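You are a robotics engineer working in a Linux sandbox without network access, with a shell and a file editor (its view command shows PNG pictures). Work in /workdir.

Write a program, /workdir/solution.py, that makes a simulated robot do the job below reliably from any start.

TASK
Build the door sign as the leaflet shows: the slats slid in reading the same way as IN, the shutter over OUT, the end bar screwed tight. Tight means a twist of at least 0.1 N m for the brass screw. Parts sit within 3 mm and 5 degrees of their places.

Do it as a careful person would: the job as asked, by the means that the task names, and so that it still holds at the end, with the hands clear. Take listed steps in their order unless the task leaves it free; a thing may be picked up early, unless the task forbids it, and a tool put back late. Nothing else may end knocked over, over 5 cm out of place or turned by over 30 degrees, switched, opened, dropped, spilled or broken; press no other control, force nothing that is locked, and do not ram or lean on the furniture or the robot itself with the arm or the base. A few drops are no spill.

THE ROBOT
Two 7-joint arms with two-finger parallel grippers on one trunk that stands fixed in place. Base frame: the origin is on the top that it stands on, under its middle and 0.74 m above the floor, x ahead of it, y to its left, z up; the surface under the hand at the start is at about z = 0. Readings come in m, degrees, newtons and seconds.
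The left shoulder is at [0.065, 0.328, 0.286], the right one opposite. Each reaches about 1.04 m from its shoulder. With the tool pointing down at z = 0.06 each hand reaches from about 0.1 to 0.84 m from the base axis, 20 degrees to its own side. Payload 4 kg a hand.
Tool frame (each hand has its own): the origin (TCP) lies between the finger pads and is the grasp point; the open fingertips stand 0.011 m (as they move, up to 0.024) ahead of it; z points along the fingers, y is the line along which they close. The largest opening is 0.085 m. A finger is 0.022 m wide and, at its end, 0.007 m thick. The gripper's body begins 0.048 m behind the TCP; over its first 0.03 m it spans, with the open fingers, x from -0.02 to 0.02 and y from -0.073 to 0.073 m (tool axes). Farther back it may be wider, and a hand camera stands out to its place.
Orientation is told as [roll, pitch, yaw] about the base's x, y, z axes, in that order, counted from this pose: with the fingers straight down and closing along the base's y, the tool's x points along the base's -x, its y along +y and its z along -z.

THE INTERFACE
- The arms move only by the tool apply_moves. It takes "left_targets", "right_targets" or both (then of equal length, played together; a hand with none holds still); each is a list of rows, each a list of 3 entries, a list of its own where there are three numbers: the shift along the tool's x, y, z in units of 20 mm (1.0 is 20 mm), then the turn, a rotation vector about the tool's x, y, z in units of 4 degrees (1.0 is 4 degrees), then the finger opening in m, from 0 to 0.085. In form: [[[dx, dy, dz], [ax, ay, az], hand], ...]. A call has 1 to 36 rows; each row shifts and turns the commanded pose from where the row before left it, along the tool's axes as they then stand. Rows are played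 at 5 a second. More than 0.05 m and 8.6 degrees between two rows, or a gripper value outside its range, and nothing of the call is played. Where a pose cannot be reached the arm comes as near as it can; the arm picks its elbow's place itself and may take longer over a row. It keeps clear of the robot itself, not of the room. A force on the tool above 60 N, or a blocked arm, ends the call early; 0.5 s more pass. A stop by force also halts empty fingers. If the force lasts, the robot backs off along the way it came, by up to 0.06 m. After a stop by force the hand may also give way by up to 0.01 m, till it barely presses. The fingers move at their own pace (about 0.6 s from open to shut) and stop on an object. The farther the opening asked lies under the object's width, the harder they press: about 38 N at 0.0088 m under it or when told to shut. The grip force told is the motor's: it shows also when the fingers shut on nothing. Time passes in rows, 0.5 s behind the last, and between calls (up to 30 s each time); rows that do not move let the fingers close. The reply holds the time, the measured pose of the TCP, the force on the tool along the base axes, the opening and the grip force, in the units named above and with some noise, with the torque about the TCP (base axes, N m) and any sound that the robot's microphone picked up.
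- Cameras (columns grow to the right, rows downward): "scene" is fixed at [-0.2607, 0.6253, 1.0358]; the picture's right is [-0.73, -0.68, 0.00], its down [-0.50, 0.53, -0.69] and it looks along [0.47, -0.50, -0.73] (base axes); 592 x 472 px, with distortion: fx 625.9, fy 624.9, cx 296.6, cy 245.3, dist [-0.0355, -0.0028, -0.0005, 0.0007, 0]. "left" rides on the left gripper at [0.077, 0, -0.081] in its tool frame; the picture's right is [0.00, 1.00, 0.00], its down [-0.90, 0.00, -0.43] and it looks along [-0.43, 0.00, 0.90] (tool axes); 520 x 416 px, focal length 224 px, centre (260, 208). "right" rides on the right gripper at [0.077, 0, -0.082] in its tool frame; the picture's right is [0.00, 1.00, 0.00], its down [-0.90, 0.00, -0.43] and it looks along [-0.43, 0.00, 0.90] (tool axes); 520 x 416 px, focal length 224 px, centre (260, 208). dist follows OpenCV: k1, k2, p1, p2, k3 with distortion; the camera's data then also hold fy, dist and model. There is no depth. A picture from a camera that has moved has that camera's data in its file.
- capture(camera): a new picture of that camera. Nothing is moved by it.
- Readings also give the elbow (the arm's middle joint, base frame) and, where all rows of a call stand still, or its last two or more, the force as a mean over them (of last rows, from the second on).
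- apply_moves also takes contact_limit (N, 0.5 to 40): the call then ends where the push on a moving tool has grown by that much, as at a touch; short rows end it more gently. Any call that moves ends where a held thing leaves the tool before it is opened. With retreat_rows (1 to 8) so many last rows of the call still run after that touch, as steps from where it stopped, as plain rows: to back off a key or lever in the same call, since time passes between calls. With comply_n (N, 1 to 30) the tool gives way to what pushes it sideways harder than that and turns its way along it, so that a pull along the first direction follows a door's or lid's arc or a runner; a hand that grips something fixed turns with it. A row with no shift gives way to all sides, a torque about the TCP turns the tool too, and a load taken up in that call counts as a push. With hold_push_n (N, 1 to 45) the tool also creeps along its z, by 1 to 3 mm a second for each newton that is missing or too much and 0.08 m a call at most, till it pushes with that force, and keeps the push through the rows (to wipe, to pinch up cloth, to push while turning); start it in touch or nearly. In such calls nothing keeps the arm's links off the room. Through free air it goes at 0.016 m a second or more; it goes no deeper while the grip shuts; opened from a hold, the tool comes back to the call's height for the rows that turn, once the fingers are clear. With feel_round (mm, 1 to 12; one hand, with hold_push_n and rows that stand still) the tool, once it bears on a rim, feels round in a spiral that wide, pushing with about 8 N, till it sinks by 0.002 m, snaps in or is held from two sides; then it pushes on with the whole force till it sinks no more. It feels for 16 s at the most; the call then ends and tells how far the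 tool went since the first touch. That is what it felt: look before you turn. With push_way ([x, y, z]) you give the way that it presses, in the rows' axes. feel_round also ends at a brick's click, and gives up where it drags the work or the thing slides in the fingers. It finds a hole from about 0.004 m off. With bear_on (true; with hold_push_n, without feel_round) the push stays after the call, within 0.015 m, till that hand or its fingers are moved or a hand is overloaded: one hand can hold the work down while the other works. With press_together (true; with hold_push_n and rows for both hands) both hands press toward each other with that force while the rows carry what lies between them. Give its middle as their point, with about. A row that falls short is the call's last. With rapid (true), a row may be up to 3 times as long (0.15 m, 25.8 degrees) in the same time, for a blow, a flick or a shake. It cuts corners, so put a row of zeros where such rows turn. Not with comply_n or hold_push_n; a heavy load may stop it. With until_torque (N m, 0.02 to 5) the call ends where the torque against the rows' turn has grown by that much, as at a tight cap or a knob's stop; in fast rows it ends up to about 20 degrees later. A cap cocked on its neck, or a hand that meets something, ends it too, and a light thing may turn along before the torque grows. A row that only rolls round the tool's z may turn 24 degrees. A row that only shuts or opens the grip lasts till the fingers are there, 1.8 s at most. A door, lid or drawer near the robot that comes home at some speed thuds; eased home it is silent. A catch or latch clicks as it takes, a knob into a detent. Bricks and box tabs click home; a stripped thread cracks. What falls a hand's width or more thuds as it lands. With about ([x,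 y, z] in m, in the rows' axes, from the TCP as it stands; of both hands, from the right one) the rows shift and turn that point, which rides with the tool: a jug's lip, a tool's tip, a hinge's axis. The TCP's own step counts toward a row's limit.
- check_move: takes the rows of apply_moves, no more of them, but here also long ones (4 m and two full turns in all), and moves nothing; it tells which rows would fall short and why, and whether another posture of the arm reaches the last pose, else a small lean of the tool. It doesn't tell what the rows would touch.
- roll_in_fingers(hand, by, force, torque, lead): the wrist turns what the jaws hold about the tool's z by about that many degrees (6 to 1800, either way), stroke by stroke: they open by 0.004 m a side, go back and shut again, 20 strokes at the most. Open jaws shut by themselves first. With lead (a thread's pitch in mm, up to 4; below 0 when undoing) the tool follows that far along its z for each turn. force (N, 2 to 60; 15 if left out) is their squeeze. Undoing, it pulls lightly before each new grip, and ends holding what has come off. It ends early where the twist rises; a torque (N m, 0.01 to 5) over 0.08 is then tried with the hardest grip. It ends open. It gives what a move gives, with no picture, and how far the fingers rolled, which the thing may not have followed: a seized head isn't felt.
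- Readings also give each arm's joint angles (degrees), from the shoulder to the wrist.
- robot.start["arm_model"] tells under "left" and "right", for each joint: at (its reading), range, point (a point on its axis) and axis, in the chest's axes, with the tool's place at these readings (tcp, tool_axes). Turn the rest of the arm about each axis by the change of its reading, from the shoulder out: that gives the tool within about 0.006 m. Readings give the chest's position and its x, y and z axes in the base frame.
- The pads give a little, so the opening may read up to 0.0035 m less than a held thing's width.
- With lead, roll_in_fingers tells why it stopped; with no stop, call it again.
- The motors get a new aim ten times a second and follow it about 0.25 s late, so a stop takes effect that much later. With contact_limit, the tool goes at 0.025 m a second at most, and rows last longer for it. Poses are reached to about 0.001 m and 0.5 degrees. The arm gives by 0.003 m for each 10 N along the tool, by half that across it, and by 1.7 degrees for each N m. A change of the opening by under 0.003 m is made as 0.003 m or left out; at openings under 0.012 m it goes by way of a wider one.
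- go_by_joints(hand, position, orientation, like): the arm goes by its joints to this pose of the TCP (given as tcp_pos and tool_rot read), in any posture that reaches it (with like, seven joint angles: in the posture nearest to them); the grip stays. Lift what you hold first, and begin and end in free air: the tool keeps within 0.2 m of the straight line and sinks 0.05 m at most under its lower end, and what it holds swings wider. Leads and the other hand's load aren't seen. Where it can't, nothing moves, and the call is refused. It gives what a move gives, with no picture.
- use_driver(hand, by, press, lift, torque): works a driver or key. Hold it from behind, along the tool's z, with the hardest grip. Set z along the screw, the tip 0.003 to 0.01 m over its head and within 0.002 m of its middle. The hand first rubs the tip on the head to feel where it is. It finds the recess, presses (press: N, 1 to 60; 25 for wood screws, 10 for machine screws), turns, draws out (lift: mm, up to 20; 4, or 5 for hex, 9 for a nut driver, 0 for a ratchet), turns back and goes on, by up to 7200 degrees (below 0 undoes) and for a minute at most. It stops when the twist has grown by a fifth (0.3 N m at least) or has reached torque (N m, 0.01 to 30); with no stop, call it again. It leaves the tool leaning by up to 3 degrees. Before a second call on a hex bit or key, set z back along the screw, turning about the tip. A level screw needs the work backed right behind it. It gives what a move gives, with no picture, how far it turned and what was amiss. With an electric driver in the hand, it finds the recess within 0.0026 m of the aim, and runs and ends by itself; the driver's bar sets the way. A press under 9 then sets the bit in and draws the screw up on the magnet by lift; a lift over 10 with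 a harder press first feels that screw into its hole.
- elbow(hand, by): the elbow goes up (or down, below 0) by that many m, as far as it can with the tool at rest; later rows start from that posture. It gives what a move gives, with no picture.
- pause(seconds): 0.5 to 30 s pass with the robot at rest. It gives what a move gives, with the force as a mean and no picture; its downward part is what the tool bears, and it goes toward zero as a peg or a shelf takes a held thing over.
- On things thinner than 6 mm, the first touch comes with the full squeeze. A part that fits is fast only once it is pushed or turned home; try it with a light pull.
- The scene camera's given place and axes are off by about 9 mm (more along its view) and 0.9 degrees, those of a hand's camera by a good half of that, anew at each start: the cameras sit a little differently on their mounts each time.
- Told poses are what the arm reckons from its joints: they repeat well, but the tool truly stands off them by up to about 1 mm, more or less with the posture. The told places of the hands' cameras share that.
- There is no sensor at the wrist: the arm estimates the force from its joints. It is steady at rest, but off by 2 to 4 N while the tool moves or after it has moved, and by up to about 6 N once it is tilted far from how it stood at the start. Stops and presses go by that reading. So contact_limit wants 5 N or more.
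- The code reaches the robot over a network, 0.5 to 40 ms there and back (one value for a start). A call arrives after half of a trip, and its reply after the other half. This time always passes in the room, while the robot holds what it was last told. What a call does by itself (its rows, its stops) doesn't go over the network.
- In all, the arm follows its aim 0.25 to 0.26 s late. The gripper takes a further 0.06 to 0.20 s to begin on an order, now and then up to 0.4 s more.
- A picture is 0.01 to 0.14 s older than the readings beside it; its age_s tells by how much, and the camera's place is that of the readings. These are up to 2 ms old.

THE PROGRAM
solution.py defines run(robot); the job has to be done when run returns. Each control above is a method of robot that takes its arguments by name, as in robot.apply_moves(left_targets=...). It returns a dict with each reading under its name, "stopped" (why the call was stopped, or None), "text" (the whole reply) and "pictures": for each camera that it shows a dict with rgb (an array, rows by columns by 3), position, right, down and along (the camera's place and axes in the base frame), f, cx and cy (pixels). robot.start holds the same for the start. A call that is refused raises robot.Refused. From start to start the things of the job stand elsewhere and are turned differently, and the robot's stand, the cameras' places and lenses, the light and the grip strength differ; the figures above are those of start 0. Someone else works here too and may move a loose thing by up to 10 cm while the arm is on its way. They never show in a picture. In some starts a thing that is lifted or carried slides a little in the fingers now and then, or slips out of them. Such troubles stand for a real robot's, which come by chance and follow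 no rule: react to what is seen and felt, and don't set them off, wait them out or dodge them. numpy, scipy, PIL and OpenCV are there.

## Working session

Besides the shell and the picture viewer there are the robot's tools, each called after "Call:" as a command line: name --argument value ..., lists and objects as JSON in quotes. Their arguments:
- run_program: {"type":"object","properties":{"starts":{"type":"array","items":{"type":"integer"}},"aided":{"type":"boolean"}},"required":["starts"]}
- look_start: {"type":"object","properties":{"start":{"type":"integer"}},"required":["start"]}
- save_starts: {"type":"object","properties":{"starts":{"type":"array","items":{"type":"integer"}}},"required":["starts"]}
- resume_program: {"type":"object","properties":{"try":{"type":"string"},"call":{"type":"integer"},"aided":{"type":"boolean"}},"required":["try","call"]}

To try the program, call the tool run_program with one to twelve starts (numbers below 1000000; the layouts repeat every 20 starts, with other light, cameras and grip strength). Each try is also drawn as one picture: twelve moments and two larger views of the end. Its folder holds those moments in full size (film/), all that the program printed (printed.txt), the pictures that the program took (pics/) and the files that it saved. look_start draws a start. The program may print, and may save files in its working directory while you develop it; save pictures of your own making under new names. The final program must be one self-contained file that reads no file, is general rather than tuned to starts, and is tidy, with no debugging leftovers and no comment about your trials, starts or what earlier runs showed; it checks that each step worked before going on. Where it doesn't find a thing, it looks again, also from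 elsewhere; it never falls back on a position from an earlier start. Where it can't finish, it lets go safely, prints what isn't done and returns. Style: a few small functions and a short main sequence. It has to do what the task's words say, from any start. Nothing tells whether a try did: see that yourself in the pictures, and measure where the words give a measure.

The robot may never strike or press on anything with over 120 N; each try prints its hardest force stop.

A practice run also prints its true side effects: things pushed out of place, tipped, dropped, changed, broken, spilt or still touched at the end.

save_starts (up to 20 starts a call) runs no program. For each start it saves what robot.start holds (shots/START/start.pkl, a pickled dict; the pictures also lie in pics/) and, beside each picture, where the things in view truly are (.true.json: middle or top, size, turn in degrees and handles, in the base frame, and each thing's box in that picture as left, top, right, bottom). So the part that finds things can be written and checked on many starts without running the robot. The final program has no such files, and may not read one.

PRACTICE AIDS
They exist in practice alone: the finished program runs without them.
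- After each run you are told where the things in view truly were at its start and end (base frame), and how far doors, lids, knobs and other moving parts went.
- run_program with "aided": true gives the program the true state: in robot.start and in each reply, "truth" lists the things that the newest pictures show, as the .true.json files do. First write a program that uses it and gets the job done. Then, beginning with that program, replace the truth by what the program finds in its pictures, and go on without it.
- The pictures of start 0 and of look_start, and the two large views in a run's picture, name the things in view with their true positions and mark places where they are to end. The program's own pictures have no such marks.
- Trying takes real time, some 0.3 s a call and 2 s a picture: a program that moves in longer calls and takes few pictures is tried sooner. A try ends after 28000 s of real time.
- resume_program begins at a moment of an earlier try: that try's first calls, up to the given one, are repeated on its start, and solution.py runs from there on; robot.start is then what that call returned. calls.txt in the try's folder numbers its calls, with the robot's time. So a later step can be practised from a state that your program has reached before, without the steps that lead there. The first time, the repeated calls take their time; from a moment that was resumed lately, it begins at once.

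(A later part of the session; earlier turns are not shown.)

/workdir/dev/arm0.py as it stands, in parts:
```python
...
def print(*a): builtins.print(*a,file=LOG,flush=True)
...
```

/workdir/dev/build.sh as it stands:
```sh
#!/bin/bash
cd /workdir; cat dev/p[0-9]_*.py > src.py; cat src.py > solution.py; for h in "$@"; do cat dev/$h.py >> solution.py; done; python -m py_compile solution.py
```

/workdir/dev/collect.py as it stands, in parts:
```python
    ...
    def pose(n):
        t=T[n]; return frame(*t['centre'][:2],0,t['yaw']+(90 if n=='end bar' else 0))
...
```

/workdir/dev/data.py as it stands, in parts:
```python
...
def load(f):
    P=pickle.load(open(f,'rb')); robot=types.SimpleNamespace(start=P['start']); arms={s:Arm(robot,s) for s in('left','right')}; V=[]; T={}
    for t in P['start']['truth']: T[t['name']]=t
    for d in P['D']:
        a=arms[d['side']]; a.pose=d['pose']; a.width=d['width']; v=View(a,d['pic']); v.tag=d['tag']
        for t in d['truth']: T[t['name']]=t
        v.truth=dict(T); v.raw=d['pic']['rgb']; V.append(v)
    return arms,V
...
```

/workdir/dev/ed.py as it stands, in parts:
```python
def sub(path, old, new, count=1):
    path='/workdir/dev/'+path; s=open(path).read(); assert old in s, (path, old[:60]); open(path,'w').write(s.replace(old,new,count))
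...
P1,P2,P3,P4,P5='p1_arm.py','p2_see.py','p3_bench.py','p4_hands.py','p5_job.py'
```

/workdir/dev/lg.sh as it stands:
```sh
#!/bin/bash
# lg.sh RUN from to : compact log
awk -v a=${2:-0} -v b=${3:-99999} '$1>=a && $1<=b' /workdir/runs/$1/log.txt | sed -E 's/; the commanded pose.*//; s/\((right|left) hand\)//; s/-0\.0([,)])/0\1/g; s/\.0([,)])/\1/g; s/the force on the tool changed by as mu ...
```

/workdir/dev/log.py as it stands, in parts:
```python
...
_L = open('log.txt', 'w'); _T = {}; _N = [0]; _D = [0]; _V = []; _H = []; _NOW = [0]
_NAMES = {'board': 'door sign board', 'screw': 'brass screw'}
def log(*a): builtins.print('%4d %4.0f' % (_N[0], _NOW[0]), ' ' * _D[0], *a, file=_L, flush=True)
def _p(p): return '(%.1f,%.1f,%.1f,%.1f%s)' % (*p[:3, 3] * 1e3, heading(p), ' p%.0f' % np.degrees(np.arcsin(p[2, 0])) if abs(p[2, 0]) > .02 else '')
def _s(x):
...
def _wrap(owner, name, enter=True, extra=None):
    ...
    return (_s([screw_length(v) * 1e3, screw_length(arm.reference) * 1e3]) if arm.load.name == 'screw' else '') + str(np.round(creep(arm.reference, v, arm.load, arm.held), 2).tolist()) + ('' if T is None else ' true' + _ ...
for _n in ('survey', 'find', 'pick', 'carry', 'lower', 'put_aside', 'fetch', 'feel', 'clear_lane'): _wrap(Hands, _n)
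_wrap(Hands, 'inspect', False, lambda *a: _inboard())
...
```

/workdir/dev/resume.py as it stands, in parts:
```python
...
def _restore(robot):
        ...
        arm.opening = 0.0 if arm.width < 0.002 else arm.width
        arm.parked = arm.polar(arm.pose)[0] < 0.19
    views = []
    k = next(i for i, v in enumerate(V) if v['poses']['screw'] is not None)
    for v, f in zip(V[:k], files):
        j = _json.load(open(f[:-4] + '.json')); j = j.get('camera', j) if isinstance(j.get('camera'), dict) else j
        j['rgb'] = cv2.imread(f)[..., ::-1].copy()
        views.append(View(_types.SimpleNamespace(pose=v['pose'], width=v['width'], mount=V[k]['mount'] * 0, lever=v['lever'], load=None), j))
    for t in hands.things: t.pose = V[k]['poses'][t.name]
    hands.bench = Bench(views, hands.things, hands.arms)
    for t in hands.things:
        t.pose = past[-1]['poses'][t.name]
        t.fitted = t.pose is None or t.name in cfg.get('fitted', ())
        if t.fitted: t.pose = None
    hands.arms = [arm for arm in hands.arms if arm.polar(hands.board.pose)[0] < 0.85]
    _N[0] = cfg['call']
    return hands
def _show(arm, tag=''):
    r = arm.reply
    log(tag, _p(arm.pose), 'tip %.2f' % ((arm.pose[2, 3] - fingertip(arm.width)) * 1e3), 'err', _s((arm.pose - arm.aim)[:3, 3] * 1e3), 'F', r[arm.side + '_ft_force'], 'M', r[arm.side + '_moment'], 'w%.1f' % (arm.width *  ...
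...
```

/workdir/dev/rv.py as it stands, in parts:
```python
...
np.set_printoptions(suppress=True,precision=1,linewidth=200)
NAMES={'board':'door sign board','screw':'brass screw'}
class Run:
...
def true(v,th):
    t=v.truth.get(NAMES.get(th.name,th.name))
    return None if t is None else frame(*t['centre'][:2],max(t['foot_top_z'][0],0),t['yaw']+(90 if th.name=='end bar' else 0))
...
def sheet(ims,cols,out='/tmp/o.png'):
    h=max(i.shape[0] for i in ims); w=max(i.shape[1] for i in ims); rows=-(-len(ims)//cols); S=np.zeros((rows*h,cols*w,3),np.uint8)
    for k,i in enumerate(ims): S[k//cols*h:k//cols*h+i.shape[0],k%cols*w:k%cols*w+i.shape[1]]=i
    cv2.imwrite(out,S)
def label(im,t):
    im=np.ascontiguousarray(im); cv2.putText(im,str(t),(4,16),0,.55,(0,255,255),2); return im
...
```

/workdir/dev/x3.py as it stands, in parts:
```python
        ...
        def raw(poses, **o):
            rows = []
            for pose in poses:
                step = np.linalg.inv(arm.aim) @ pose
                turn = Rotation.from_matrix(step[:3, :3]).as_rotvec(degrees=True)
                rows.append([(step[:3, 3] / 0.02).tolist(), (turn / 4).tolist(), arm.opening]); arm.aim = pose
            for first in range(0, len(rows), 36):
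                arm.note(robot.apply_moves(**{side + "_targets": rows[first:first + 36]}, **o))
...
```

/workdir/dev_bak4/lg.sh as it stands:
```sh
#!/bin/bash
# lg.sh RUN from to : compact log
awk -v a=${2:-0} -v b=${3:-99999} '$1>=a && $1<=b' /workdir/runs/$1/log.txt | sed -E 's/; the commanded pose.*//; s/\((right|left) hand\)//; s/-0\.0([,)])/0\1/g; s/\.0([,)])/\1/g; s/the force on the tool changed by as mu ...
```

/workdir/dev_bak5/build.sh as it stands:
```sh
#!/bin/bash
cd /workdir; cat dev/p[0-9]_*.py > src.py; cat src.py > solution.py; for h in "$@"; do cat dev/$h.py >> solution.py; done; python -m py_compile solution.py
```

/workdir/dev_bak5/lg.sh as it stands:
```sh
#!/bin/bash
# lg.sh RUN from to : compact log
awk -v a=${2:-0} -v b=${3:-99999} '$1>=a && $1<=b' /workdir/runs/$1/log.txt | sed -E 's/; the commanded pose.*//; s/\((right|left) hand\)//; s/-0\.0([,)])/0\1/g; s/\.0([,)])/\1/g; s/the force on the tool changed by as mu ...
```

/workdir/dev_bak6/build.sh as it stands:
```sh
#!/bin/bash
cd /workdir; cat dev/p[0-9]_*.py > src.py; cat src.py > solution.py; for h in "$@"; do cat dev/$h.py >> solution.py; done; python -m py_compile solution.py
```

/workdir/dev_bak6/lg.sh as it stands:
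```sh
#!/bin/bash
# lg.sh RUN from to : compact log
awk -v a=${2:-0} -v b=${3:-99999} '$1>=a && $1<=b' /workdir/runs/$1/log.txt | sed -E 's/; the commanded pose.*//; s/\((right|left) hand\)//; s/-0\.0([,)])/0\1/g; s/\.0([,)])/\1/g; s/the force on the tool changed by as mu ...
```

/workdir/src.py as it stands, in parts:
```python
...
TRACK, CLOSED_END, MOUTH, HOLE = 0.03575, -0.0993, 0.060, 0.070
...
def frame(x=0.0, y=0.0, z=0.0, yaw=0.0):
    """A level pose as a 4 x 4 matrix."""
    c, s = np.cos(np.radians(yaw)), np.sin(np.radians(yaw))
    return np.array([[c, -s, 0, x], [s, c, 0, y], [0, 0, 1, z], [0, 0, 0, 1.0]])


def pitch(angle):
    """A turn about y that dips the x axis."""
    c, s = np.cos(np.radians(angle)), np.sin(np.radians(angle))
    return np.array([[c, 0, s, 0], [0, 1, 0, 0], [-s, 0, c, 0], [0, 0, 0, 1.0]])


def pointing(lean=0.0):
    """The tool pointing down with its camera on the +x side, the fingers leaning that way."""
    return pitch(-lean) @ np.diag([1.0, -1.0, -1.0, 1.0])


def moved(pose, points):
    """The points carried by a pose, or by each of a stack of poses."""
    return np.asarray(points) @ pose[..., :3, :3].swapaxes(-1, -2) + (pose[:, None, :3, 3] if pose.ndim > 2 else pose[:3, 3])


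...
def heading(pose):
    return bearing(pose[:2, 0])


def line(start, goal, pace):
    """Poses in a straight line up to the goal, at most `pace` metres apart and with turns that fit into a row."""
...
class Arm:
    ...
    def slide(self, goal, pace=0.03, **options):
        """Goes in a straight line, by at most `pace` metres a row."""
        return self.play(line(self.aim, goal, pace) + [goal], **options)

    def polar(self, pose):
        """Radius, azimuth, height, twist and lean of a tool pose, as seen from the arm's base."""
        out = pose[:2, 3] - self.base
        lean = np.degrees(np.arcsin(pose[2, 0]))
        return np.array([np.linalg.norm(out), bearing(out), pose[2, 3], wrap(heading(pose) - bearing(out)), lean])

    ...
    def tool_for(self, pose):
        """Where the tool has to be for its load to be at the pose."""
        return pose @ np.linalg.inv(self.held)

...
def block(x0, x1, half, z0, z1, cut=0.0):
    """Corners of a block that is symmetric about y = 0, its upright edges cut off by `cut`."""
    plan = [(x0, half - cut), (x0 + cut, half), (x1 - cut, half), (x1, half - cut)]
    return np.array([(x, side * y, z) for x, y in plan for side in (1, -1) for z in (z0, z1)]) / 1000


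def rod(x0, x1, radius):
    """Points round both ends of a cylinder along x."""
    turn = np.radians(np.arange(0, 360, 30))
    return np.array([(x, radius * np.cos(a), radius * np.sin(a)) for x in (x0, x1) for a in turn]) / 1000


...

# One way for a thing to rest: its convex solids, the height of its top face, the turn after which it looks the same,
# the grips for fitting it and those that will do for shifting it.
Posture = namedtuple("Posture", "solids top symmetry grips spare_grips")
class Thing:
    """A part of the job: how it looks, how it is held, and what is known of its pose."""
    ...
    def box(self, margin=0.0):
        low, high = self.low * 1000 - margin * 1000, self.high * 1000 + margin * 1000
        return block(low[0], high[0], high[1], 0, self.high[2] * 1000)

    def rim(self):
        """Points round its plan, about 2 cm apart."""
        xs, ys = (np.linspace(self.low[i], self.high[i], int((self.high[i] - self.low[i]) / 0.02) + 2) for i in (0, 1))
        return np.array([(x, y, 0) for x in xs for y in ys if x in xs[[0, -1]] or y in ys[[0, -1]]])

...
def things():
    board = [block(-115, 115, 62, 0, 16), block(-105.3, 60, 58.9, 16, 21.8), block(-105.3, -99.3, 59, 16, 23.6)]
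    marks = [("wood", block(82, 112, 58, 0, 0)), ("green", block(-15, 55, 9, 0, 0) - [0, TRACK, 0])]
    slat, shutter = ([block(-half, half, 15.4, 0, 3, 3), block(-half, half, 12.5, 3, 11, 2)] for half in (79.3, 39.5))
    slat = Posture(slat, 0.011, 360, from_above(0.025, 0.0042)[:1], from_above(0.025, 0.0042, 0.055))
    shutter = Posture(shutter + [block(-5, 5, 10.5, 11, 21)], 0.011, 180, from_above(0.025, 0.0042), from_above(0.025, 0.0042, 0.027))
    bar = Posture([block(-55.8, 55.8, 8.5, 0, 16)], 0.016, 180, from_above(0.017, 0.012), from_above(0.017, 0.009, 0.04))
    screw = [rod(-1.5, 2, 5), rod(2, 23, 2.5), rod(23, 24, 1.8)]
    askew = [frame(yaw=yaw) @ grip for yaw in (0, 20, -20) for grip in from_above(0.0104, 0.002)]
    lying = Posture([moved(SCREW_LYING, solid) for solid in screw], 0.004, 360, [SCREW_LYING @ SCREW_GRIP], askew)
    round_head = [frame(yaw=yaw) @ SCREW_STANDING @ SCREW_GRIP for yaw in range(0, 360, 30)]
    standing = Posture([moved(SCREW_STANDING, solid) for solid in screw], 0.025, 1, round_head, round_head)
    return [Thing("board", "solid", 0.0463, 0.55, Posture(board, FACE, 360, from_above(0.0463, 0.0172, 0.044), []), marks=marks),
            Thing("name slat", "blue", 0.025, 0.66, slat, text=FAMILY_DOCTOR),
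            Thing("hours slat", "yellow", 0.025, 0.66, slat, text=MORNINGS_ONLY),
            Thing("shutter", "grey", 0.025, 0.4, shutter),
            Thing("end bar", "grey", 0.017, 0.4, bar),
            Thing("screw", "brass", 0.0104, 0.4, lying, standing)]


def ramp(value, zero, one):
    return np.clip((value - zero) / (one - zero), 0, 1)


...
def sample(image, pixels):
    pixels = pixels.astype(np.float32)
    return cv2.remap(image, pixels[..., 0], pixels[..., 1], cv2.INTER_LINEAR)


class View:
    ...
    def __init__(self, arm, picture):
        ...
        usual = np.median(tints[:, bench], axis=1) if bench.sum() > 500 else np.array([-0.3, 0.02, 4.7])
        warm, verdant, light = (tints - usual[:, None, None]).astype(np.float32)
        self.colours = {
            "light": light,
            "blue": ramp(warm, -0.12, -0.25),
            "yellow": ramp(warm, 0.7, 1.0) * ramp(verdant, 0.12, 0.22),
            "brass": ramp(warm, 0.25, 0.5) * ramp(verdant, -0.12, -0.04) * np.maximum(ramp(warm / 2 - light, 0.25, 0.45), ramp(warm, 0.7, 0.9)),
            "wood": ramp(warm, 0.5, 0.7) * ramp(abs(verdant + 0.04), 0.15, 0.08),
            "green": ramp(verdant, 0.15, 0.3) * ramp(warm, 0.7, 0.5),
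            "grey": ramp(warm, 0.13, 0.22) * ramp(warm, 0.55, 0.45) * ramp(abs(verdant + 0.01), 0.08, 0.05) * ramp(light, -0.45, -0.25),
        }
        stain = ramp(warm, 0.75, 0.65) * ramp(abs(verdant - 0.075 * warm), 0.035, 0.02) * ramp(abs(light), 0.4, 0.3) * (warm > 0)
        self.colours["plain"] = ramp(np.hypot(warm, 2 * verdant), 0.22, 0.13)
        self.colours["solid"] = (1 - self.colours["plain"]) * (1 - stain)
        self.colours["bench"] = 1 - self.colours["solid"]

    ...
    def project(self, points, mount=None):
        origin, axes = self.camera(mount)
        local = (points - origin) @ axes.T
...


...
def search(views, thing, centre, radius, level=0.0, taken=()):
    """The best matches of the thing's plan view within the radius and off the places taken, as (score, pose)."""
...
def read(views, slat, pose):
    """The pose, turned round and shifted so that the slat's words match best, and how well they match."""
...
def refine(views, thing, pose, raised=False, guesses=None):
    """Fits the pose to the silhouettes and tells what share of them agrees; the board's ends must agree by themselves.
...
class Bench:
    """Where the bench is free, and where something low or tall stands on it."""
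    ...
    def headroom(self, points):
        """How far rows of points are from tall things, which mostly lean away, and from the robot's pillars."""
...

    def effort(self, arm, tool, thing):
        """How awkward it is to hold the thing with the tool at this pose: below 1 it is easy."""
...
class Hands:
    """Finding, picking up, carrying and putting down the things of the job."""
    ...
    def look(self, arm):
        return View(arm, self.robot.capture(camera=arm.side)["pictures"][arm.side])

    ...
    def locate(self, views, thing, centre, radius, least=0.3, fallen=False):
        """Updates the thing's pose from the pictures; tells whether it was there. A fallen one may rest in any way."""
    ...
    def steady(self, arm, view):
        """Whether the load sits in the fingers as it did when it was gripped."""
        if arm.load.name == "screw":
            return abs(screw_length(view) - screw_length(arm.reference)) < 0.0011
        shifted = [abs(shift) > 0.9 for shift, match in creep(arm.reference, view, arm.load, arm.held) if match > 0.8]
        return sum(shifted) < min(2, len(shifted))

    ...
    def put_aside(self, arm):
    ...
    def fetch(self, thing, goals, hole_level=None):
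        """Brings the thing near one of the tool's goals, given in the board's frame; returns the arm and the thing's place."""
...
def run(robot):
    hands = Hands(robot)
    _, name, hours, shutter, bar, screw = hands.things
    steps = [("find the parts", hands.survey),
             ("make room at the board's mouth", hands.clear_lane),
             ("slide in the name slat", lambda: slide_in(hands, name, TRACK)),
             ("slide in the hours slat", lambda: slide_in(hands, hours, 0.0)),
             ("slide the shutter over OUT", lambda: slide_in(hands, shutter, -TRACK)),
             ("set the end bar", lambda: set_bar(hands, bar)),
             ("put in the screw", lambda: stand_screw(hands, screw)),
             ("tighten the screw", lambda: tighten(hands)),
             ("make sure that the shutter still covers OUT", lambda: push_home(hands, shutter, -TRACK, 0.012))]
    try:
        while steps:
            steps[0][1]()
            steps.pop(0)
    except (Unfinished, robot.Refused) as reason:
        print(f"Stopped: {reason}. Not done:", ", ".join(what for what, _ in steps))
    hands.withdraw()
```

```bash
cd /workdir
python3 - <<'E'
import json,glob,numpy as np
for s in range(20):
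    T={}
    for f in glob.glob(f'shots/{s}/**/*.true.json',recursive=True):
        j=json.load(open(f)); j=j if isinstance(j,list) else j.get('things',j)
        for t in j: T[t['name']]=t
    d=[t for n,t in T.items() if 'driver' in n]; b=T.get('door sign board'); h=T.get('screw holder')
    if s==0: print(d,h)
    print(s,[(t['name'],t['centre'],t['yaw'],t['size']) for t in d],'board',b and (b['centre'][:2],b['yaw']),'holder',h and h['centre'][:2], [n for n in T if not any(k in n for k in ('slat','shutter','board','screw','bar','leaflet','letter'))])
E
ls shots/0 shots/0/pics; ls start0/pics
```

```text
[{'name': 'cross screwdriver', 'centre': [0.218, 0.29, 0.015], 'size': [0.204, 0.034, 0.031], 'yaw': -156.0, 'tilt': 0, 'foot_top_z': [0.0, 0.031], 'handles': [[0.27, 0.313, 0.015]], 'box': [243, 0, 298, 123]}] {'name': 'screw holder', 'centre': [0.418, -0.135, 0.009], 'size': [0.04, 0.04, 0.017], 'yaw': -90.0, 'tilt': 0, 'foot_top_z': [0.0, 0.017], 'box': [21, 171, 58, 194]}
0 [('cross screwdriver', [0.218, 0.29, 0.015], -156.0, [0.204, 0.034, 0.031])] board ([0.21, 0.083], -88.0) holder [0.418, -0.135] ['mug']
1 [] board ([0.157, -0.571], 113.0) holder [0.418, -0.735] ['steel parts dish', 'insulating tape']
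2 [('cross screwdriver', [0.351, 0.273, 0.015], 121.0, [0.204, 0.034, 0.031])] board ([0.196, 0.098], 43.0) holder [0.129, -0.179] ['insulating tape']
3 [('cross screwdriver', [0.227, 0.342, 0.015], 176.0, [0.204, 0.034, 0.031])] board ([0.171, 0.112], -99.0) holder [0.368, -0.135] ['insulating tape', 'mug']
4 [('cross screwdriver', [0.234, 0.342, 0.015], -144.0, [0.204, 0.034, 0.031])] board ([0.248, 0.118], -105.0) holder [0.418, -0.135] ['insulating tape', 'steel parts dish']
5 [('cross screwdriver', [0.221, 0.203, 0.015], 174.0, [0.204, 0.034, 0.031])] board ([0.158, -0.128], -79.0) holder [0.368, -0.235] ['mug']
6 [('cross screwdriver', [0.237, 0.31, 0.015], -168.0, [0.204, 0.034, 0.031])] board ([0.246, 0.087], -43.0) holder [0.418, -0.135] ['insulating tape']
7 [('cross screwdriver', [0.231, 0.215, 0.015], 158.0, [0.204, 0.034, 0.031])] board ([0.194, 0.005], -113.0) holder [0.368, -0.235] ['mug', 'insulating tape']
8 [('cross screwdriver', [0.268, 0.346, 0.015], -145.0, [0.204, 0.034, 0.031])] board ([0.237, 0.114], -44.0) holder [0.418, -0.135] ['insulating tape', 'mug']
9 [('cross screwdriver', [0.295, 0.234, 0.015], 180.0, [0.204, 0.034, 0.031])] board ([0.2, 0.006], 59.0) holder [0.418, -0.185] ['mug', 'light switch rocker']
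10 [('cross screwdriver', [0.32, 0.297, 0.015], 179.0, [0.204, 0.034, 0.031])] board ([0.216, 0.128], 91.0) holder [0.368, -0.135] ['insulating tape', 'mug', 'steel parts dish']
11 [('cross screwdriver', [0.381, 0.303, 0.015], 178.0, [0.204, 0.034, 0.031])] board ([0.243, 0.131], -104.0) holder [0.418, -0.135] ['mug', 'insulating tape']
12 [('cross screwdriver', [0.241, 0.289, 0.015], -156.0, [0.204, 0.034, 0.031])] board ([0.255, 0.072], -72.0) holder [0.418, -0.135] ['mug']
13 [('cross screwdriver', [0.312, 0.301, 0.015], 177.0, [0.204, 0.034, 0.031])] board ([0.28, 0.14], -88.0) holder [0.418, -0.135] ['insulating tape']
14 [('cross screwdriver', [0.222, 0.342, 0.015], -148.0, [0.204, 0.034, 0.031])] board ([0.191, 0.093], 99.0) holder [0.418, -0.135] ['insulating tape', 'mug']
15 [('cross screwdriver', [0.271, 0.269, 0.015], -155.0, [0.204, 0.034, 0.031])] board ([0.224, 0.078], 8.0) holder [0.418, -0.135] ['insulating tape', 'mug']
16 [('cross screwdriver', [0.264, 0.299, 0.015], -179.0, [0.204, 0.034, 0.031])] board ([0.262, 0.093], 89.0) holder [0.418, -0.185] ['insulating tape', 'steel parts dish']
17 [('cross screwdriver', [0.278, 0.261, 0.015], 177.0, [0.204, 0.034, 0.031])] board ([0.213, 0.015], 95.0) holder [0.368, -0.185] ['mug', 'insulating tape']
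18 [('cross screwdriver', [0.32, 0.295, 0.015], 176.0, [0.204, 0.034, 0.031])] board ([0.179, 0.124], 85.0) holder [0.418, -0.135] ['mug', 'insulating tape']
19 [('cross screwdriver', [0.244, 0.227, 0.015], 155.0, [0.204, 0.034, 0.031])] board ([0.234, 0.022], -92.0) holder [0.418, -0.235] ['mug', 'insulating tape']
shots/0:
pics
start.pkl

shots/0/pics:
000_left.json
000_left.png
000_left.true.json
000_right.json
000_right.png
000_right.true.json
000_scene.json
000_scene.png
000_scene.true.json
000_left.json
000_left.png
000_right.json
000_right.png
000_scene.json
000_scene.png
```

```bash
cd /workdir; cat > /tmp/drv.py <<'E'
import sys; sys.path.insert(0,'dev')
from rv import *
ims=[]
for run in ('042_start19','042_start1','042_start10','042_start14','042_start17','042_start7','042_start6','042_start12'):
    R=Run(run); best=[]
    t=[v['truth'].get('cross screwdriver') for v in R.V if v['truth'].get('cross screwdriver')][0]
    for rec in R.V[:16]:
        v=R[rec['n']]; P=frame(*t['centre'],t['yaw']); pts=moved(P,[[-.1,0,0],[0,0,0],[.1,0,0]]); u=v.project(pts)
        if (u>5).all() and (u<[515,410]).all() and sample(v.clear,u[None]).min()>.9: best.append((np.linalg.norm(u[0]-u[2]),v))
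    if not best: print(run,'unseen'); continue
    v=max(best,key=lambda b:b[0])[1]
    xs,ys=np.arange(-.14,.14,.0004),np.arange(.045,-.045,-.0004)
    grid=moved(P,np.stack([*np.meshgrid(xs,ys),np.zeros((len(ys),len(xs)))],-1))
    im=sample(v.raw,v.project(grid))[...,::-1].copy(); cv2.putText(im,run[4:]+' v%d'%v.n,(2,12),0,.45,(0,0,255),1)
    for x in range(-12,13,2): cv2.line(im,(int((x/100+.14)/.0004),215),(int((x/100+.14)/.0004),225),(0,0,255) if x else (0,255,0))
    ims.append(im)
sheet(ims,2)
E
python3 /tmp/drv.py
```

```text
(no output)
```

View /tmp/o.png

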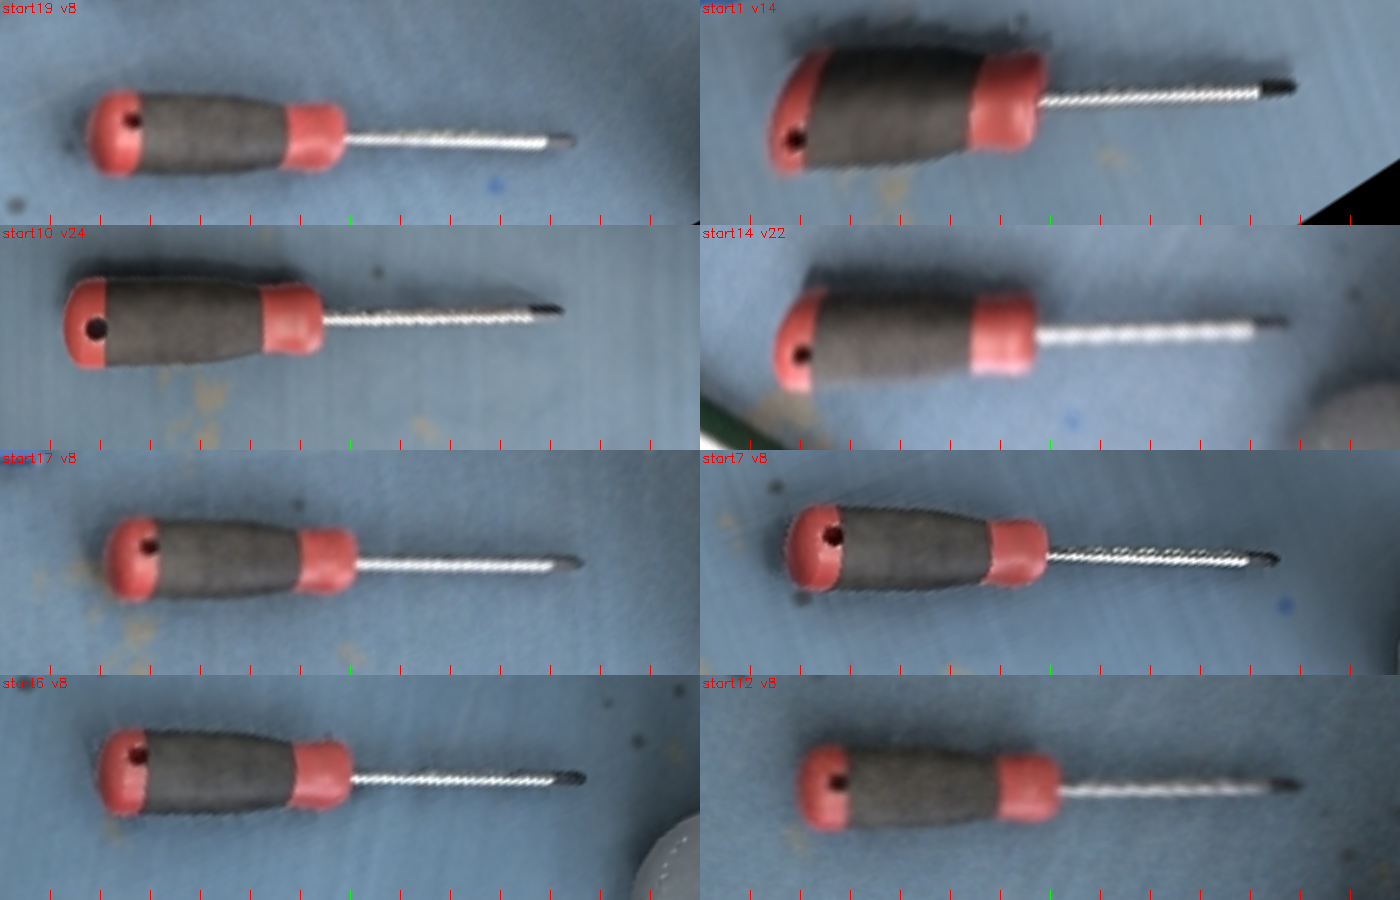

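```bash
cd /workdir; cp -r dev dev_bak7; cat dev/ed.py; cd dev; python3 - <<'E'
from ed import *
sub(P2,'''
# One way for a thing to rest''','''# Likewise for the screwdriver, whose frame is on the bench under its middle, x towards its tip.
DRIVER_TIP = frame(0.102, 0, 0.0155)
DRIVER_STANDING = pitch(90) @ np.linalg.inv(DRIVER_TIP)
DRIVER_GRIP = frame(-0.068, 0, 0.0155) @ pointing(55) @ frame(z=-0.014)

# One way for a thing to rest''')
sub(P2,'''    return [Thing("board"''','''    handle = np.vstack([rod(-102, -101, 7), rod(-94, -55, 16), rod(-26, -25, 13.5)])
    driver = [solid + [0, 0, 0.0155] for solid in (handle, rod(-25, -4, 13.3), rod(-4, 100, 2.6))]
    across = [frame(x, 0, 0.0155, yaw) @ pointing(lean) @ frame(z=-0.013) for x in (-0.045, -0.06) for yaw in (0, 180) for lean in (0, 20, -20)]
    driver = Posture(driver, 0.02, 360, [DRIVER_GRIP], across)
    return [Thing("board"''')
sub(P2,'''0.4, lying, standing)]''','''0.4, lying, standing),
            Thing("screwdriver", "solid", 0.032, 0.45, driver, marks=[("red", block(-98, -85, 11, 0, 0)), ("red", block(-22, -6, 10, 0, 0))])]''')
sub(P2,'''            "green": ramp''','''            "red": ramp(verdant, -0.12, -0.25) * ramp(warm, 0.6, 0.9),
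            "green": ramp''')
sub(P5,'_, name, hours, shutter, bar, screw = hands.things','_, name, hours, shutter, bar, screw, driver = hands.things')
E
sed -i "s/'screw': 'brass screw'}/'screw': 'brass screw', 'screwdriver': 'cross screwdriver'}/" log.py; sed -i "s/'screw':'brass screw'}/'screw':'brass screw','screwdriver':'cross screwdriver'}/" rv.py; sed -n 30,80p rv.py; cd ..; dev/build.sh log
```

```text
def sub(path, old, new, count=1):
    path='/workdir/dev/'+path; s=open(path).read(); assert old in s, (path, old[:60]); open(path,'w').write(s.replace(old,new,count))
def between(path, a, b, new):
    path='/workdir/dev/'+path; s=open(path).read(); i=s.index(a); j=s.index(b,i) if b else len(s); open(path,'w').write(s[:i]+new+s[j:])
P1,P2,P3,P4,P5='p1_arm.py','p2_see.py','p3_bench.py','p4_hands.py','p5_job.py'
    for k,i in enumerate(ims): S[k//cols*h:k//cols*h+i.shape[0],k%cols*w:k%cols*w+i.shape[1]]=i
    cv2.imwrite(out,S)
def label(im,t):
    im=np.ascontiguousarray(im); cv2.putText(im,str(t),(4,16),0,.55,(0,255,255),2); return im
def hands_of(run, n):
    R=Run(run); start=int(run.split('start')[1].split('_')[0])
    first=pickle.load(open('/workdir/shots/%d/start.pkl'%(start%20),'rb'))
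    h=Hands(types.SimpleNamespace(start=first))
    k=next((i for i,v in enumerate(R.V) if v['poses']['screw'] is not None),len(R.V))
    for t in h.things:
        t.pose=R.V[k]['poses'][t.name] if k<len(R.V) else frame(*R.V[-1]['truth'][NAMES.get(t.name,t.name)]['centre'][:2],0,R.V[-1]['truth'][NAMES.get(t.name,t.name)]['yaw']+90*(t.name=='end bar'))
    h.arms=[a for a in h.arms if a.polar(h.board.pose)[0]<.85]
    views=[R[v['n']] for v in R.V[:k] if v['side'] in [a.side for a in h.arms]]
    h.bench=Bench(views,h.things,h.arms)
    last=[v for v in R.V if v['n']<=n][-1]
    if last['poses']['screw'] is not None:
        for t in h.things: t.pose=last['poses'][t.name]; t.fitted=t.pose is None
    return h
def plan_pic(h, extra=(), out='/tmp/o.png'):
    b=h.bench; im=np.dstack([255*(b.low>0)]*3).astype(np.uint8); im[b.tall<0]=(0,0,160); im=cv2.resize(im,None,fx=3,fy=3,interpolation=0)
    px=lambda p:np.round(b.cells(np.array(p))*3).astype(np.int32)
    for t in h.things:
        if t.pose is not None:
            cv2.polylines(im,[cv2.convexHull(px(moved(t.pose,t.box())))],True,(255,0,0),2); cv2.putText(im,t.name[:4],tuple(px(t.pose[:3,3]).tolist()),0,.4,(0,128,0),1)
    for p in moved(h.board.pose,LANE): cv2.circle(im,tuple(px(p).tolist()),1,(0,160,255),-1)
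    for a in h.arms:
        for r in (.05,.25,.71): cv2.circle(im,tuple(px([*a.base,0]).tolist()),int(r/b.STEP*3),(200,0,200),1)
    for P in extra: cv2.polylines(im,[cv2.convexHull(px(moved(P,h.board.box())))],True,(0,200,0),1); cv2.circle(im,tuple(px(moved(P,[.2,0,0])).tolist()),4,(0,200,0),-1)
    im=im[::-1]; cv2.imwrite(out,im[100:950,100:950]); return im
if __name__=='__main__':
    R=Run(sys.argv[1]); k=float(sys.argv[2]); ns=[int(a) for a in sys.argv[3:]]
    sheet([label(cv2.resize(R[n].raw[...,::-1],None,fx=k,fy=k,interpolation=cv2.INTER_CUBIC if k>1 else cv2.INTER_AREA),n) for n in ns],min(len(ns),max(1,int(1600/(520*k)))))
```

```bash
cd /workdir; cat > /tmp/loc.py <<'E'
import sys; sys.path.insert(0,'dev')
from rv import *
import time
for run in sys.argv[1:]:
    R=Run(run); start=int(run.split('start')[1])
    k=next((i for i,v in enumerate(R.V) if v['poses']['screw'] is not None),None)
    if k is None: continue
    h=Hands(types.SimpleNamespace(start=pickle.load(open('shots/%d/start.pkl'%(start%20),'rb'))))
    h.board.pose=R.V[k]['poses']['board']
    views=[R[v['n']] for v in R.V[:k]]
    h.bench=Bench(views[:6],h.things,h.arms)
    h.arms=[a for a in h.arms if a.polar(h.board.pose)[0]<.85]
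    views=[v for v in views if v.arm.side in [a.side for a in h.arms]]
    for v in views: v.arm.mount=[x for x in R.V if x['side']==v.arm.side][-1]['mount']
    for t in h.things[1:6]: t.pose=R.V[k]['poses'][t.name]
    d=h.things[6]; T=R.V[k]['truth']['cross screwdriver']; T=frame(*T['centre'][:2],0,T['yaw'])
    taken=[moved(o.pose,o.box(.004)) for o in h.things[:6]]
    S=search(views,d,h.board.pose[:2,3],.55,0,taken)
    ok=h.locate(views,d,h.board.pose[:2,3],.55,.1)
    e=np.linalg.inv(T)@d.pose if ok else np.eye(4)
    print(run,ok,['%.2f'%s for s,_ in S],'d%.0f'%(np.linalg.norm((S[0][1]-T)[:2,3])*1e3),'head %.3f'%h.bench.headroom(moved(T,d.rim()[None])).min(),e[:2,3]*1e3,'%.1f'%heading(e),'share %.2f'%refine(views,d,d.pose)[1] if ok else '',flush=True)
E
python3 /tmp/loc.py 042_start{1,4,5,6,7,9,10,12,14,17,19} 039_start2 2>&1 | tail -20
```

```text
042_start9 True ['0.57', '0.57', '0.35', '0.31'] d105 head 0.101 [0.8 2. ] 1.3 share 0.46
042_start10 True ['0.53', '0.52', '0.34', '0.29'] d7 head 0.060 [-1.2  2.6] 2.6 share 0.44
042_start12 True ['0.62', '0.60', '0.32', '0.31'] d5 head 0.057 [0.4 0.7] -0.6 share 0.52
042_start14 True ['0.60', '0.52', '0.31', '0.29'] d9 head 0.024 [1.1 2.2] 0.8 share 0.70
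042_start17 True ['0.58', '0.37', '0.34', '0.32'] d5 head 0.072 [1.2 0.4] 0.3 share 0.58
042_start19 True ['0.49', '0.48', '0.36', '0.35'] d2 head 0.046 [-0.9  0.5] -0.1 share 0.50
Traceback (most recent call last):
  File "/tmp/loc.py", line 11, in <module>
    h.bench=Bench(views[:6],h.things,h.arms)
            ~~~~~^^^^^^^^^^^^^^^^^^^^^^^^^^^
  File "/workdir/src.py", line 563, in __init__
    taken, odd = (chart(views, colour, frame(*self.corner, 0.008), ticks, ticks) < 0.65 for colour in ("bench", "plain"))
    ^^^^^^^^^^
  File "/workdir/src.py", line 563, in <genexpr>
    taken, odd = (chart(views, colour, frame(*self.corner, 0.008), ticks, ticks) < 0.65 for colour in ("bench", "plain"))
                  ~~~~~^^^^^^^^^^^^^^^^^^^^^^^^^^^^^^^^^^^^^^^^^^^^^^^^^^^^^^^^^
  File "/workdir/src.py", line 400, in chart
    return (total / weights).astype(np.float32)
           ^^^^^^^^^^^^^^^^^^^^^^^^
AttributeError: 'float' object has no attribute 'astype'
```

```bash
cd /workdir/dev; python3 - <<'E'
from ed import *
sub(P2,'driver = Posture(driver, 0.02, 360','driver = Posture(driver, 0.017, 360')
sub(P2,'marks=[("red", block(-98, -85, 11, 0, 0)), ("red", block(-22, -6, 10, 0, 0))])]','marks=signs)]')
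sub(P2,'''    return [Thing("board"''','''    signs = [("red", block(-98, -85, 11, 0, 0)), ("red", block(-22, -6, 10, 0, 0)), ("solid", block(5, 95, 1.5, 0, 0))]
    return [Thing("board"''')
E
cd ..; dev/build.sh log; python3 - <<'E'
s=open('/tmp/loc.py').read()
s=s.replace("['%.2f'%s for s,_ in S]","['%.2f*%.2f@%.0f'%(s,refine(views,d,p)[1],np.linalg.norm((p-T)[:2,3])*1e3) for s,p in S[:3]]")
open('/tmp/loc.py','w').write(s)
E
python3 /tmp/loc.py 042_start{1,4,5,6,7,9} > /tmp/a.txt 2>&1 & python3 /tmp/loc.py 042_start{10,12,14,17,19} 036_start{13,16} > /tmp/b.txt 2>&1; wait; cat /tmp/a.txt /tmp/b.txt | cut -c1-200
```

```text
042_start1 True ['0.55*0.77@7', '0.35*0.15@353', '0.33*0.32@105'] d7 head 0.093 [0.5 4.3] 2.8 share 0.76
042_start4 True ['0.61*0.54@4', '0.40*0.28@102', '0.34*0.08@180'] d4 head 0.015 [0.4 3.5] 1.6 share 0.54
042_start5 True ['0.57*0.58@4', '0.44*0.31@106', '0.34*0.09@314'] d4 head 0.060 [-0.8 -0.5] 0.2 share 0.56
042_start6 True ['0.51*0.50@3', '0.39*0.26@104', '0.35*0.10@196'] d3 head 0.027 [-1.   0.6] 1.0 share 0.50
042_start7 True ['0.45*0.53@3', '0.35*0.25@106', '0.34*0.13@166'] d3 head 0.052 [-0.1  0.1] -1.0 share 0.52
042_start9 True ['0.49*0.47@4', '0.43*0.29@105', '0.35*0.11@333'] d4 head 0.101 [0.8 2. ] 1.3 share 0.46
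042_start10 True ['0.49*0.44@1', '0.41*0.28@104', '0.34*0.23@182'] d1 head 0.060 [-1.   0.8] 0.8 share 0.43
042_start12 True ['0.57*0.53@5', '0.46*0.24@102', '0.35*0.08@150'] d5 head 0.057 [0.4 0.7] -0.6 share 0.52
042_start14 True ['0.55*0.69@5', '0.40*0.29@104', '0.34*0.16@245'] d5 head 0.024 [0.8 2.1] 0.8 share 0.70
042_start17 True ['0.52*0.57@2', '0.33*0.20@322', '0.33*0.16@247'] d2 head 0.072 [1.3 0.4] 0.3 share 0.59
042_start19 True ['0.43*0.52@5', '0.36*0.24@106', '0.34*0.09@126'] d5 head 0.046 [-0.9  0.7] -0.0 share 0.53
036_start13 True ['0.47*0.46@1', '0.38*0.29@104', '0.35*0.09@135'] d1 head 0.101 [-0.6  1.1] 0.5 share 0.46
036_start16 True ['0.43*0.45@3', '0.35*0.28@102', '0.35*0.16@215'] d3 head 0.055 [-0.   2.1] 0.5 share 0.45
```

```bash
cd /workdir/dev; python3 - <<'E'
from ed import *
sub(P2,'Thing("screwdriver", "solid", 0.032, 0.45','Thing("screwdriver", "solid", 0.032, 0.3')
sub(P4,'''        if arm.load.name == "screw":
''','''        if arm.load.name == "screwdriver":
            return True
        if arm.load.name == "screw":
''')
sub('resume.py',"for t in hands.things: t.pose = V[k]['poses'][t.name]","""T = [v['truth']['cross screwdriver'] for v in past if 'cross screwdriver' in v['truth']][-1]
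    for v in V: v['poses'].setdefault('screwdriver', frame(*T['centre'][:2], 0, T['yaw']))
    for t in hands.things: t.pose = V[k]['poses'][t.name]""")
sub('log.py',"for _n in ('survey', 'find', 'pick',","_wrap(Hands, 'close_on', False, lambda h, a, *r: 'w%.1f f%.1f' % (a.width * 1e3, a.reply[a.side + '_gripper_force']))\nfor _n in ('survey', 'find', 'pick',")
E
cat > x1.py <<'E'


def trial(hands):
    driver, board = hands.things[6], hands.board
    goal = lambda yaw: frame(HOLE, 0, 0.03, yaw) @ DRIVER_STANDING @ DRIVER_GRIP
    left = hands.arms[0]
    hands.arms = [left]
    ef = {yaw: hands.bench.effort(left, board.pose @ goal(yaw), driver) for yaw in range(0, 360, 15)}
    log(_s(goal(0)), {k: round(v, 1) for k, v in ef.items()})
    goals = [goal(yaw) for yaw in ef if max(ef[(yaw + d) % 360] for d in range(-45, 46, 15)) < 1.5]
    arm, place = hands.fetch(driver, goals)
    _show(arm, 'fetched')
    over = arm.tool_for(board.pose @ place)
    side = frame(*board.pose[:2, 1] * 0.02) @ over
    arm.slide(frame(z=0.012) @ side, 0.01); hands.look(arm)
    arm.slide(frame(z=-0.008) @ side, 0.002, contact_limit=6); _show(arm, 'touch'); log('tip', _p(np.linalg.inv(board.pose) @ arm.pose @ arm.held @ DRIVER_TIP)); hands.look(arm)
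    arm.slide(frame(z=0.012) @ side, 0.004)
    arm.slide(frame(z=0.005) @ over, 0.004); hands.look(arm)
    arm.slide(frame(z=-0.006) @ over, 0.002, contact_limit=6); _show(arm, 'touch'); log('tip', _p(np.linalg.inv(board.pose) @ arm.pose @ arm.held @ DRIVER_TIP)); hands.look(arm)
    arm.slide(frame(z=0.012) @ over, 0.004)
    hands.put_aside(arm)
    hands.look(arm)
E
cd ..; dev/build.sh log resume x1
```

```text
(no output)
```

Call:
resume_program --try "042_start19" --call 364 --aided true

```text
start 19: the program ran to its end; ended at 759 s after 40 calls; force stops 1, the hardest at 60 N; side effects: door driver is still touched; picture: runs/046_start19/film.png
truly, at the start (base frame, m): door sign board middle [0.234, 0.022, 0.012], turned -92.0 degrees; name slat middle [0.456, 0.109, 0.006], turned -88.0 degrees; hours slat middle [0.35, 0.034, 0.006], turned -88.0 degrees; shutter middle [0.446, -0.14, 0.011], turned 61.0 degrees; end bar middle [0.198, -0.135, 0.008], turned -94.0 degrees; brass screw middle [0.501, -0.05, 0.004], turned -46.0 degrees; screw holder middle [0.418, -0.235, 0.009], turned -90.0 degrees; letter c middle [0.441, 0.301, 0.008], turned -104.0 degrees; leaflet middle [0.632, -0.03, 0.133], turned -90.0 degrees; mug middle [0.65, -0.41, 0.048], turned 130.0 degrees; cross screwdriver middle [0.244, 0.227, 0.015], turned 155.0 degrees; letter e middle [0.433, 0.38, 0.008], turned -84.0 degrees; letter i middle [0.441, 0.46, 0.008], turned -110.0 degrees; insulating tape middle [0.66, 0.41, 0.01], turned 90.0 degrees
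truly, at the end (base frame, m): door sign board middle [0.211, 0.027, 0.012], turned -62.0 degrees; name slat middle [0.234, 0.061, 0.022], turned -63.0 degrees; hours slat middle [0.202, 0.044, 0.022], turned -62.0 degrees; shutter middle [0.152, 0.063, 0.027], turned 118.0 degrees; end bar middle [0.244, -0.035, 0.018], turned -62.0 degrees; brass screw middle [0.244, -0.035, 0.017], turned -139.0 degrees; cross screwdriver middle [0.277, -0.072, 0.118], turned 123.0 degrees; screw holder middle [0.418, -0.235, 0.009], turned -90.0 degrees; leaflet middle [0.632, -0.03, 0.133], turned -90.0 degrees; letter c middle [0.441, 0.301, 0.008], turned -104.0 degrees
```

```bash
cd /workdir; W=330 dev/lg.sh 046_start19 | head -60
```

```text
364 0 (78,0,211.5,0.0 p-35) {0: inf, 15: 0, 30: 0, 45: 0, 60: 0, 75: 0, 90: 0, 105: 0, 120: 0, 135: 0, 150: np.float64(0.1), 165: np.float64(0.5), 180: inf, 195: np.float64(0.3), 210: np.float64(0), 225: np.float64(16.9), 240: np.float64(20.4), 255: np.float64(2), 270: np.float64(1.1), 285: np.float64(0), 300: 0, 315: 0, 330: 0,
364 0 fetch screwdriver [5]
364 0 detour screwdriver [5] -> [0.9042,L,(-49.4,0,27.7,180.0 p-20),(447.3,-63.4,0,60)] 
364 0 pick L screwdriver (-49.4,0,27.7,180.0 p-20)
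366 706 locate [v366] screwdriver [0.244, 0.227] 0.13 OK (246,226.6,0,155) true(1.9,0.5,15,0) tilt0
366 706 confirm v366 screwdriver OK s0.73 (246,226.6,0,155) true(2,0.5,15,0) tilt0
368 707 confirm v368 screwdriver OK s0.51 (244.8,226.8,0,155.3) true(0.8,0.2,15,-0.3) tilt0
371 710 confirm v371 screwdriver OK s0.39 (245.8,227,0,155.4) true(1.6,0.8,15,-0.4) tilt0
371 710 close_on L screwdriver (-49.4,0,27.7,180.0 p-20) OK w33.1 f21.1
371 710 pick OK 
371 710 carry L (447.3,-63.4,0,60)
373 716 carry OK 
373 716 lower L (447.3,-63.4,0,60)
377 721 pick L screwdriver (-79.5,0,23.5,0.0 p55)
379 728 locate [v379] screwdriver [0.447, -0.063] 0.13 OK (447.6,-61,0,59.4) true(0.2,-0.3,15,0.6) tilt0
379 728 confirm v379 screwdriver OK s0.79 (447.6,-61,0,59.4) true(0.2,-0.3,15,0.6) tilt0
381 730 settled [0.331, 0.537, -1.53]
382 730 confirm v382 screwdriver OK s0.63 (446.6,-61.7,0,59.5) true(1.3,-0.8,15,0.5) tilt0
385 734 confirm v385 screwdriver OK s0.58 (447.9,-59.4,0,59) true(-0.5,-0.4,15,0) tilt2
385 734 close_on L screwdriver (-79.5,0,23.5,0.0 p55) OK w33.5 f20.5
385 734 pick OK 
385 734 carry L (242,-65.7,130.7,-32.2 p-90)
385 734 route [[0, 0, 0, 0, 0.0],True]
387 738 carry OK 
388 738 confirm v388 board OK s0.93 (207.6,27.1,0,-62.7) true(0.8,1.2,12,-0.3) tilt0
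388 738 steady L v388 OK [[-3.25, 0.35], [1.75, 0.22], [1.25, 0.66], [-0.5, 0.11], [-7.75, -0.01]] true(-1,-0.7,14.8,-1.4 p55) tilt 56
388 738 fetch -> [L,(77.8,-13.4,132,139.5 p-90)] 
388 738 fetched (252.9,-45.9,190.7,57.8) tip 167.44 err [-0.501, 0.38, -0.872] F [-0.6, -2.3, 0.2] M [0.31, -0.28, -0.13] w32.4 20.8 q7 -107.8 
391 744 touch l [-0.3, -0.2, 7.8] tip 189.3 w32.0
391 744 touch (260.9,-20.2,212.6,57.7 p-35) tip 189.30 err [0, 0, 0.0] F [-0.5, -0.1, 0.7] M [0.06, -0.3, 0.16] w32.0 20.8 q7 -57.0 stopped in row 8 : the force on the tool changed 
391 744 tip (69.3,19.9,29.8,159.7 p-90)
396 749 touch l [0.1, -0.6, 10.2] tip 193.7 w32.0
396 749 touch (243.5,-29.8,217,57.7 p-35) tip 193.70 err [0, 0, 0.0] F [-1.3, -0.1, 1.1] M [-0.01, -0.32, 0.13] w32.0 21.2 q7 -59.7 stopped in row 3 : the force on the tool changed 
396 749 tip (69.8,0.1,34.2,159.7 p-90)
398 750 put_aside L
398 750 carry L (417.6,-62.9,0,60)
398 750 route [[0.05, 0, 0, 0, 0.0],False]
400 753 ! l wanted (243.4,-29.2,206.8,57.3 p-35) at (244.4,-29.6,216.4,57.4 p-35) w32.0 None [51, 18, 19, 117, -50, 58, -58]
400 753 carry OK 
400 753 lower L (417.6,-62.9,0,60)
401 756 ! l wanted (377.2,-132.8,44.5,60.0 p55) at (301.3,-85.8,161.3,59.3 p1) w53.8 stopped in row 11 : the force on the tool passed its limit at 60 N (the readings are from after the stop)
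403 759 settled [-2, 0.7, 2.2]
404 759 END na(-19.2,36.3,22,-1) ho(-19.2,0,22,0) sh(-59.5,-35.2,27,-180) en(70.2,0,18,90) sc(70.2,0,17,-77) sc(118.4,11.8,118,-175)
```

```bash
cd /workdir; python3 dev/rv.py 046_start19 0.75 368 371 382 385 388 392 397 404 2>&1 | tail -2; python3 - <<'E'
import pickle
for v in pickle.load(open('/workdir/runs/046_start19/views.pkl','rb')): print(v['n'],v['truth']['cross screwdriver'])
E
```

```text
366 {'name': 'cross screwdriver', 'centre': [0.244, 0.227, 0.015], 'size': [0.204, 0.034, 0.031], 'yaw': 155.0, 'tilt': 0, 'foot_top_z': [0.0, 0.031], 'handles': [[0.295, 0.203, 0.015]]}
368 {'name': 'cross screwdriver', 'centre': [0.244, 0.227, 0.015], 'size': [0.204, 0.034, 0.031], 'yaw': 155.0, 'tilt': 0, 'foot_top_z': [0.0, 0.031], 'handles': [[0.295, 0.203, 0.015]]}
371 {'name': 'cross screwdriver', 'centre': [0.244, 0.227, 0.015], 'size': [0.204, 0.034, 0.031], 'yaw': 155.0, 'tilt': 0, 'foot_top_z': [0.0, 0.031], 'handles': [[0.295, 0.203, 0.015]]}
379 {'name': 'cross screwdriver', 'centre': [0.448, -0.061, 0.015], 'size': [0.204, 0.034, 0.031], 'yaw': 60.0, 'tilt': 0, 'foot_top_z': [0.0, 0.031], 'handles': [[0.419, -0.109, 0.015]]}
382 {'name': 'cross screwdriver', 'centre': [0.448, -0.061, 0.015], 'size': [0.204, 0.034, 0.031], 'yaw': 60.0, 'tilt': 0, 'foot_top_z': [0.0, 0.031], 'handles': [[0.419, -0.109, 0.015]]}
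385 {'name': 'cross screwdriver', 'centre': [0.448, -0.06, 0.015], 'size': [0.204, 0.034, 0.031], 'yaw': 59.0, 'tilt': 2, 'foot_top_z': [-0.001, 0.032], 'handles': [[0.419, -0.109, 0.015]]}
388 {'name': 'cross screwdriver', 'centre': [0.275, -0.013, 0.121], 'size': [0.204, 0.034, 0.031], 'yaw': 57.0, 'tilt': 56, 'foot_top_z': [0.027, 0.214], 'handles': [[0.257, -0.04, 0.167]]}
390 {'name': 'cross screwdriver', 'centre': [0.258, -0.026, 0.139], 'size': [0.204, 0.034, 0.031], 'yaw': 48.0, 'tilt': 88, 'foot_top_z': [0.036, 0.241], 'handles': [[0.256, -0.028, 0.195]]}
392 {'name': 'cross screwdriver', 'centre': [0.258, -0.026, 0.128], 'size': [0.204, 0.034, 0.031], 'yaw': 48.0, 'tilt': 88, 'foot_top_z': [0.026, 0.231], 'handles': [[0.256, -0.028, 0.185]]}
395 {'name': 'cross screwdriver', 'centre': [0.24, -0.035, 0.134], 'size': [0.204, 0.034, 0.031], 'yaw': 48.0, 'tilt': 88, 'foot_top_z': [0.031, 0.237], 'handles': [[0.238, -0.037, 0.19]]}
397 {'name': 'cross screwdriver', 'centre': [0.241, -0.035, 0.132], 'size': [0.204, 0.034, 0.031], 'yaw': 49.0, 'tilt': 88, 'foot_top_z': [0.03, 0.235], 'handles': [[0.239, -0.037, 0.189]]}
404 {'name': 'cross screwdriver', 'centre': [0.277, -0.072, 0.118], 'size': [0.204, 0.034, 0.031], 'yaw': 123.0, 'tilt': 77, 'foot_top_z': [0.02, 0.216], 'handles': [[0.293, -0.097, 0.165]]}
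```

```bash
cd /workdir; python3 - <<'E'
import sys; sys.path.insert(0,'dev')
from rv import *
R=Run('046_start19')
ims=[label(cv2.resize(R[n].raw[...,::-1],None,fx=.75,fy=.75,interpolation=cv2.INTER_AREA),n) for n in (371,382,385,392)]
ims+=[label(cv2.resize(R[n].raw[65:143,212:309,::-1],None,fx=4,fy=4,interpolation=cv2.INTER_CUBIC),n) for n in (390,392,395,397)]
sheet(ims,4)
E
```

```text
(no output)
```

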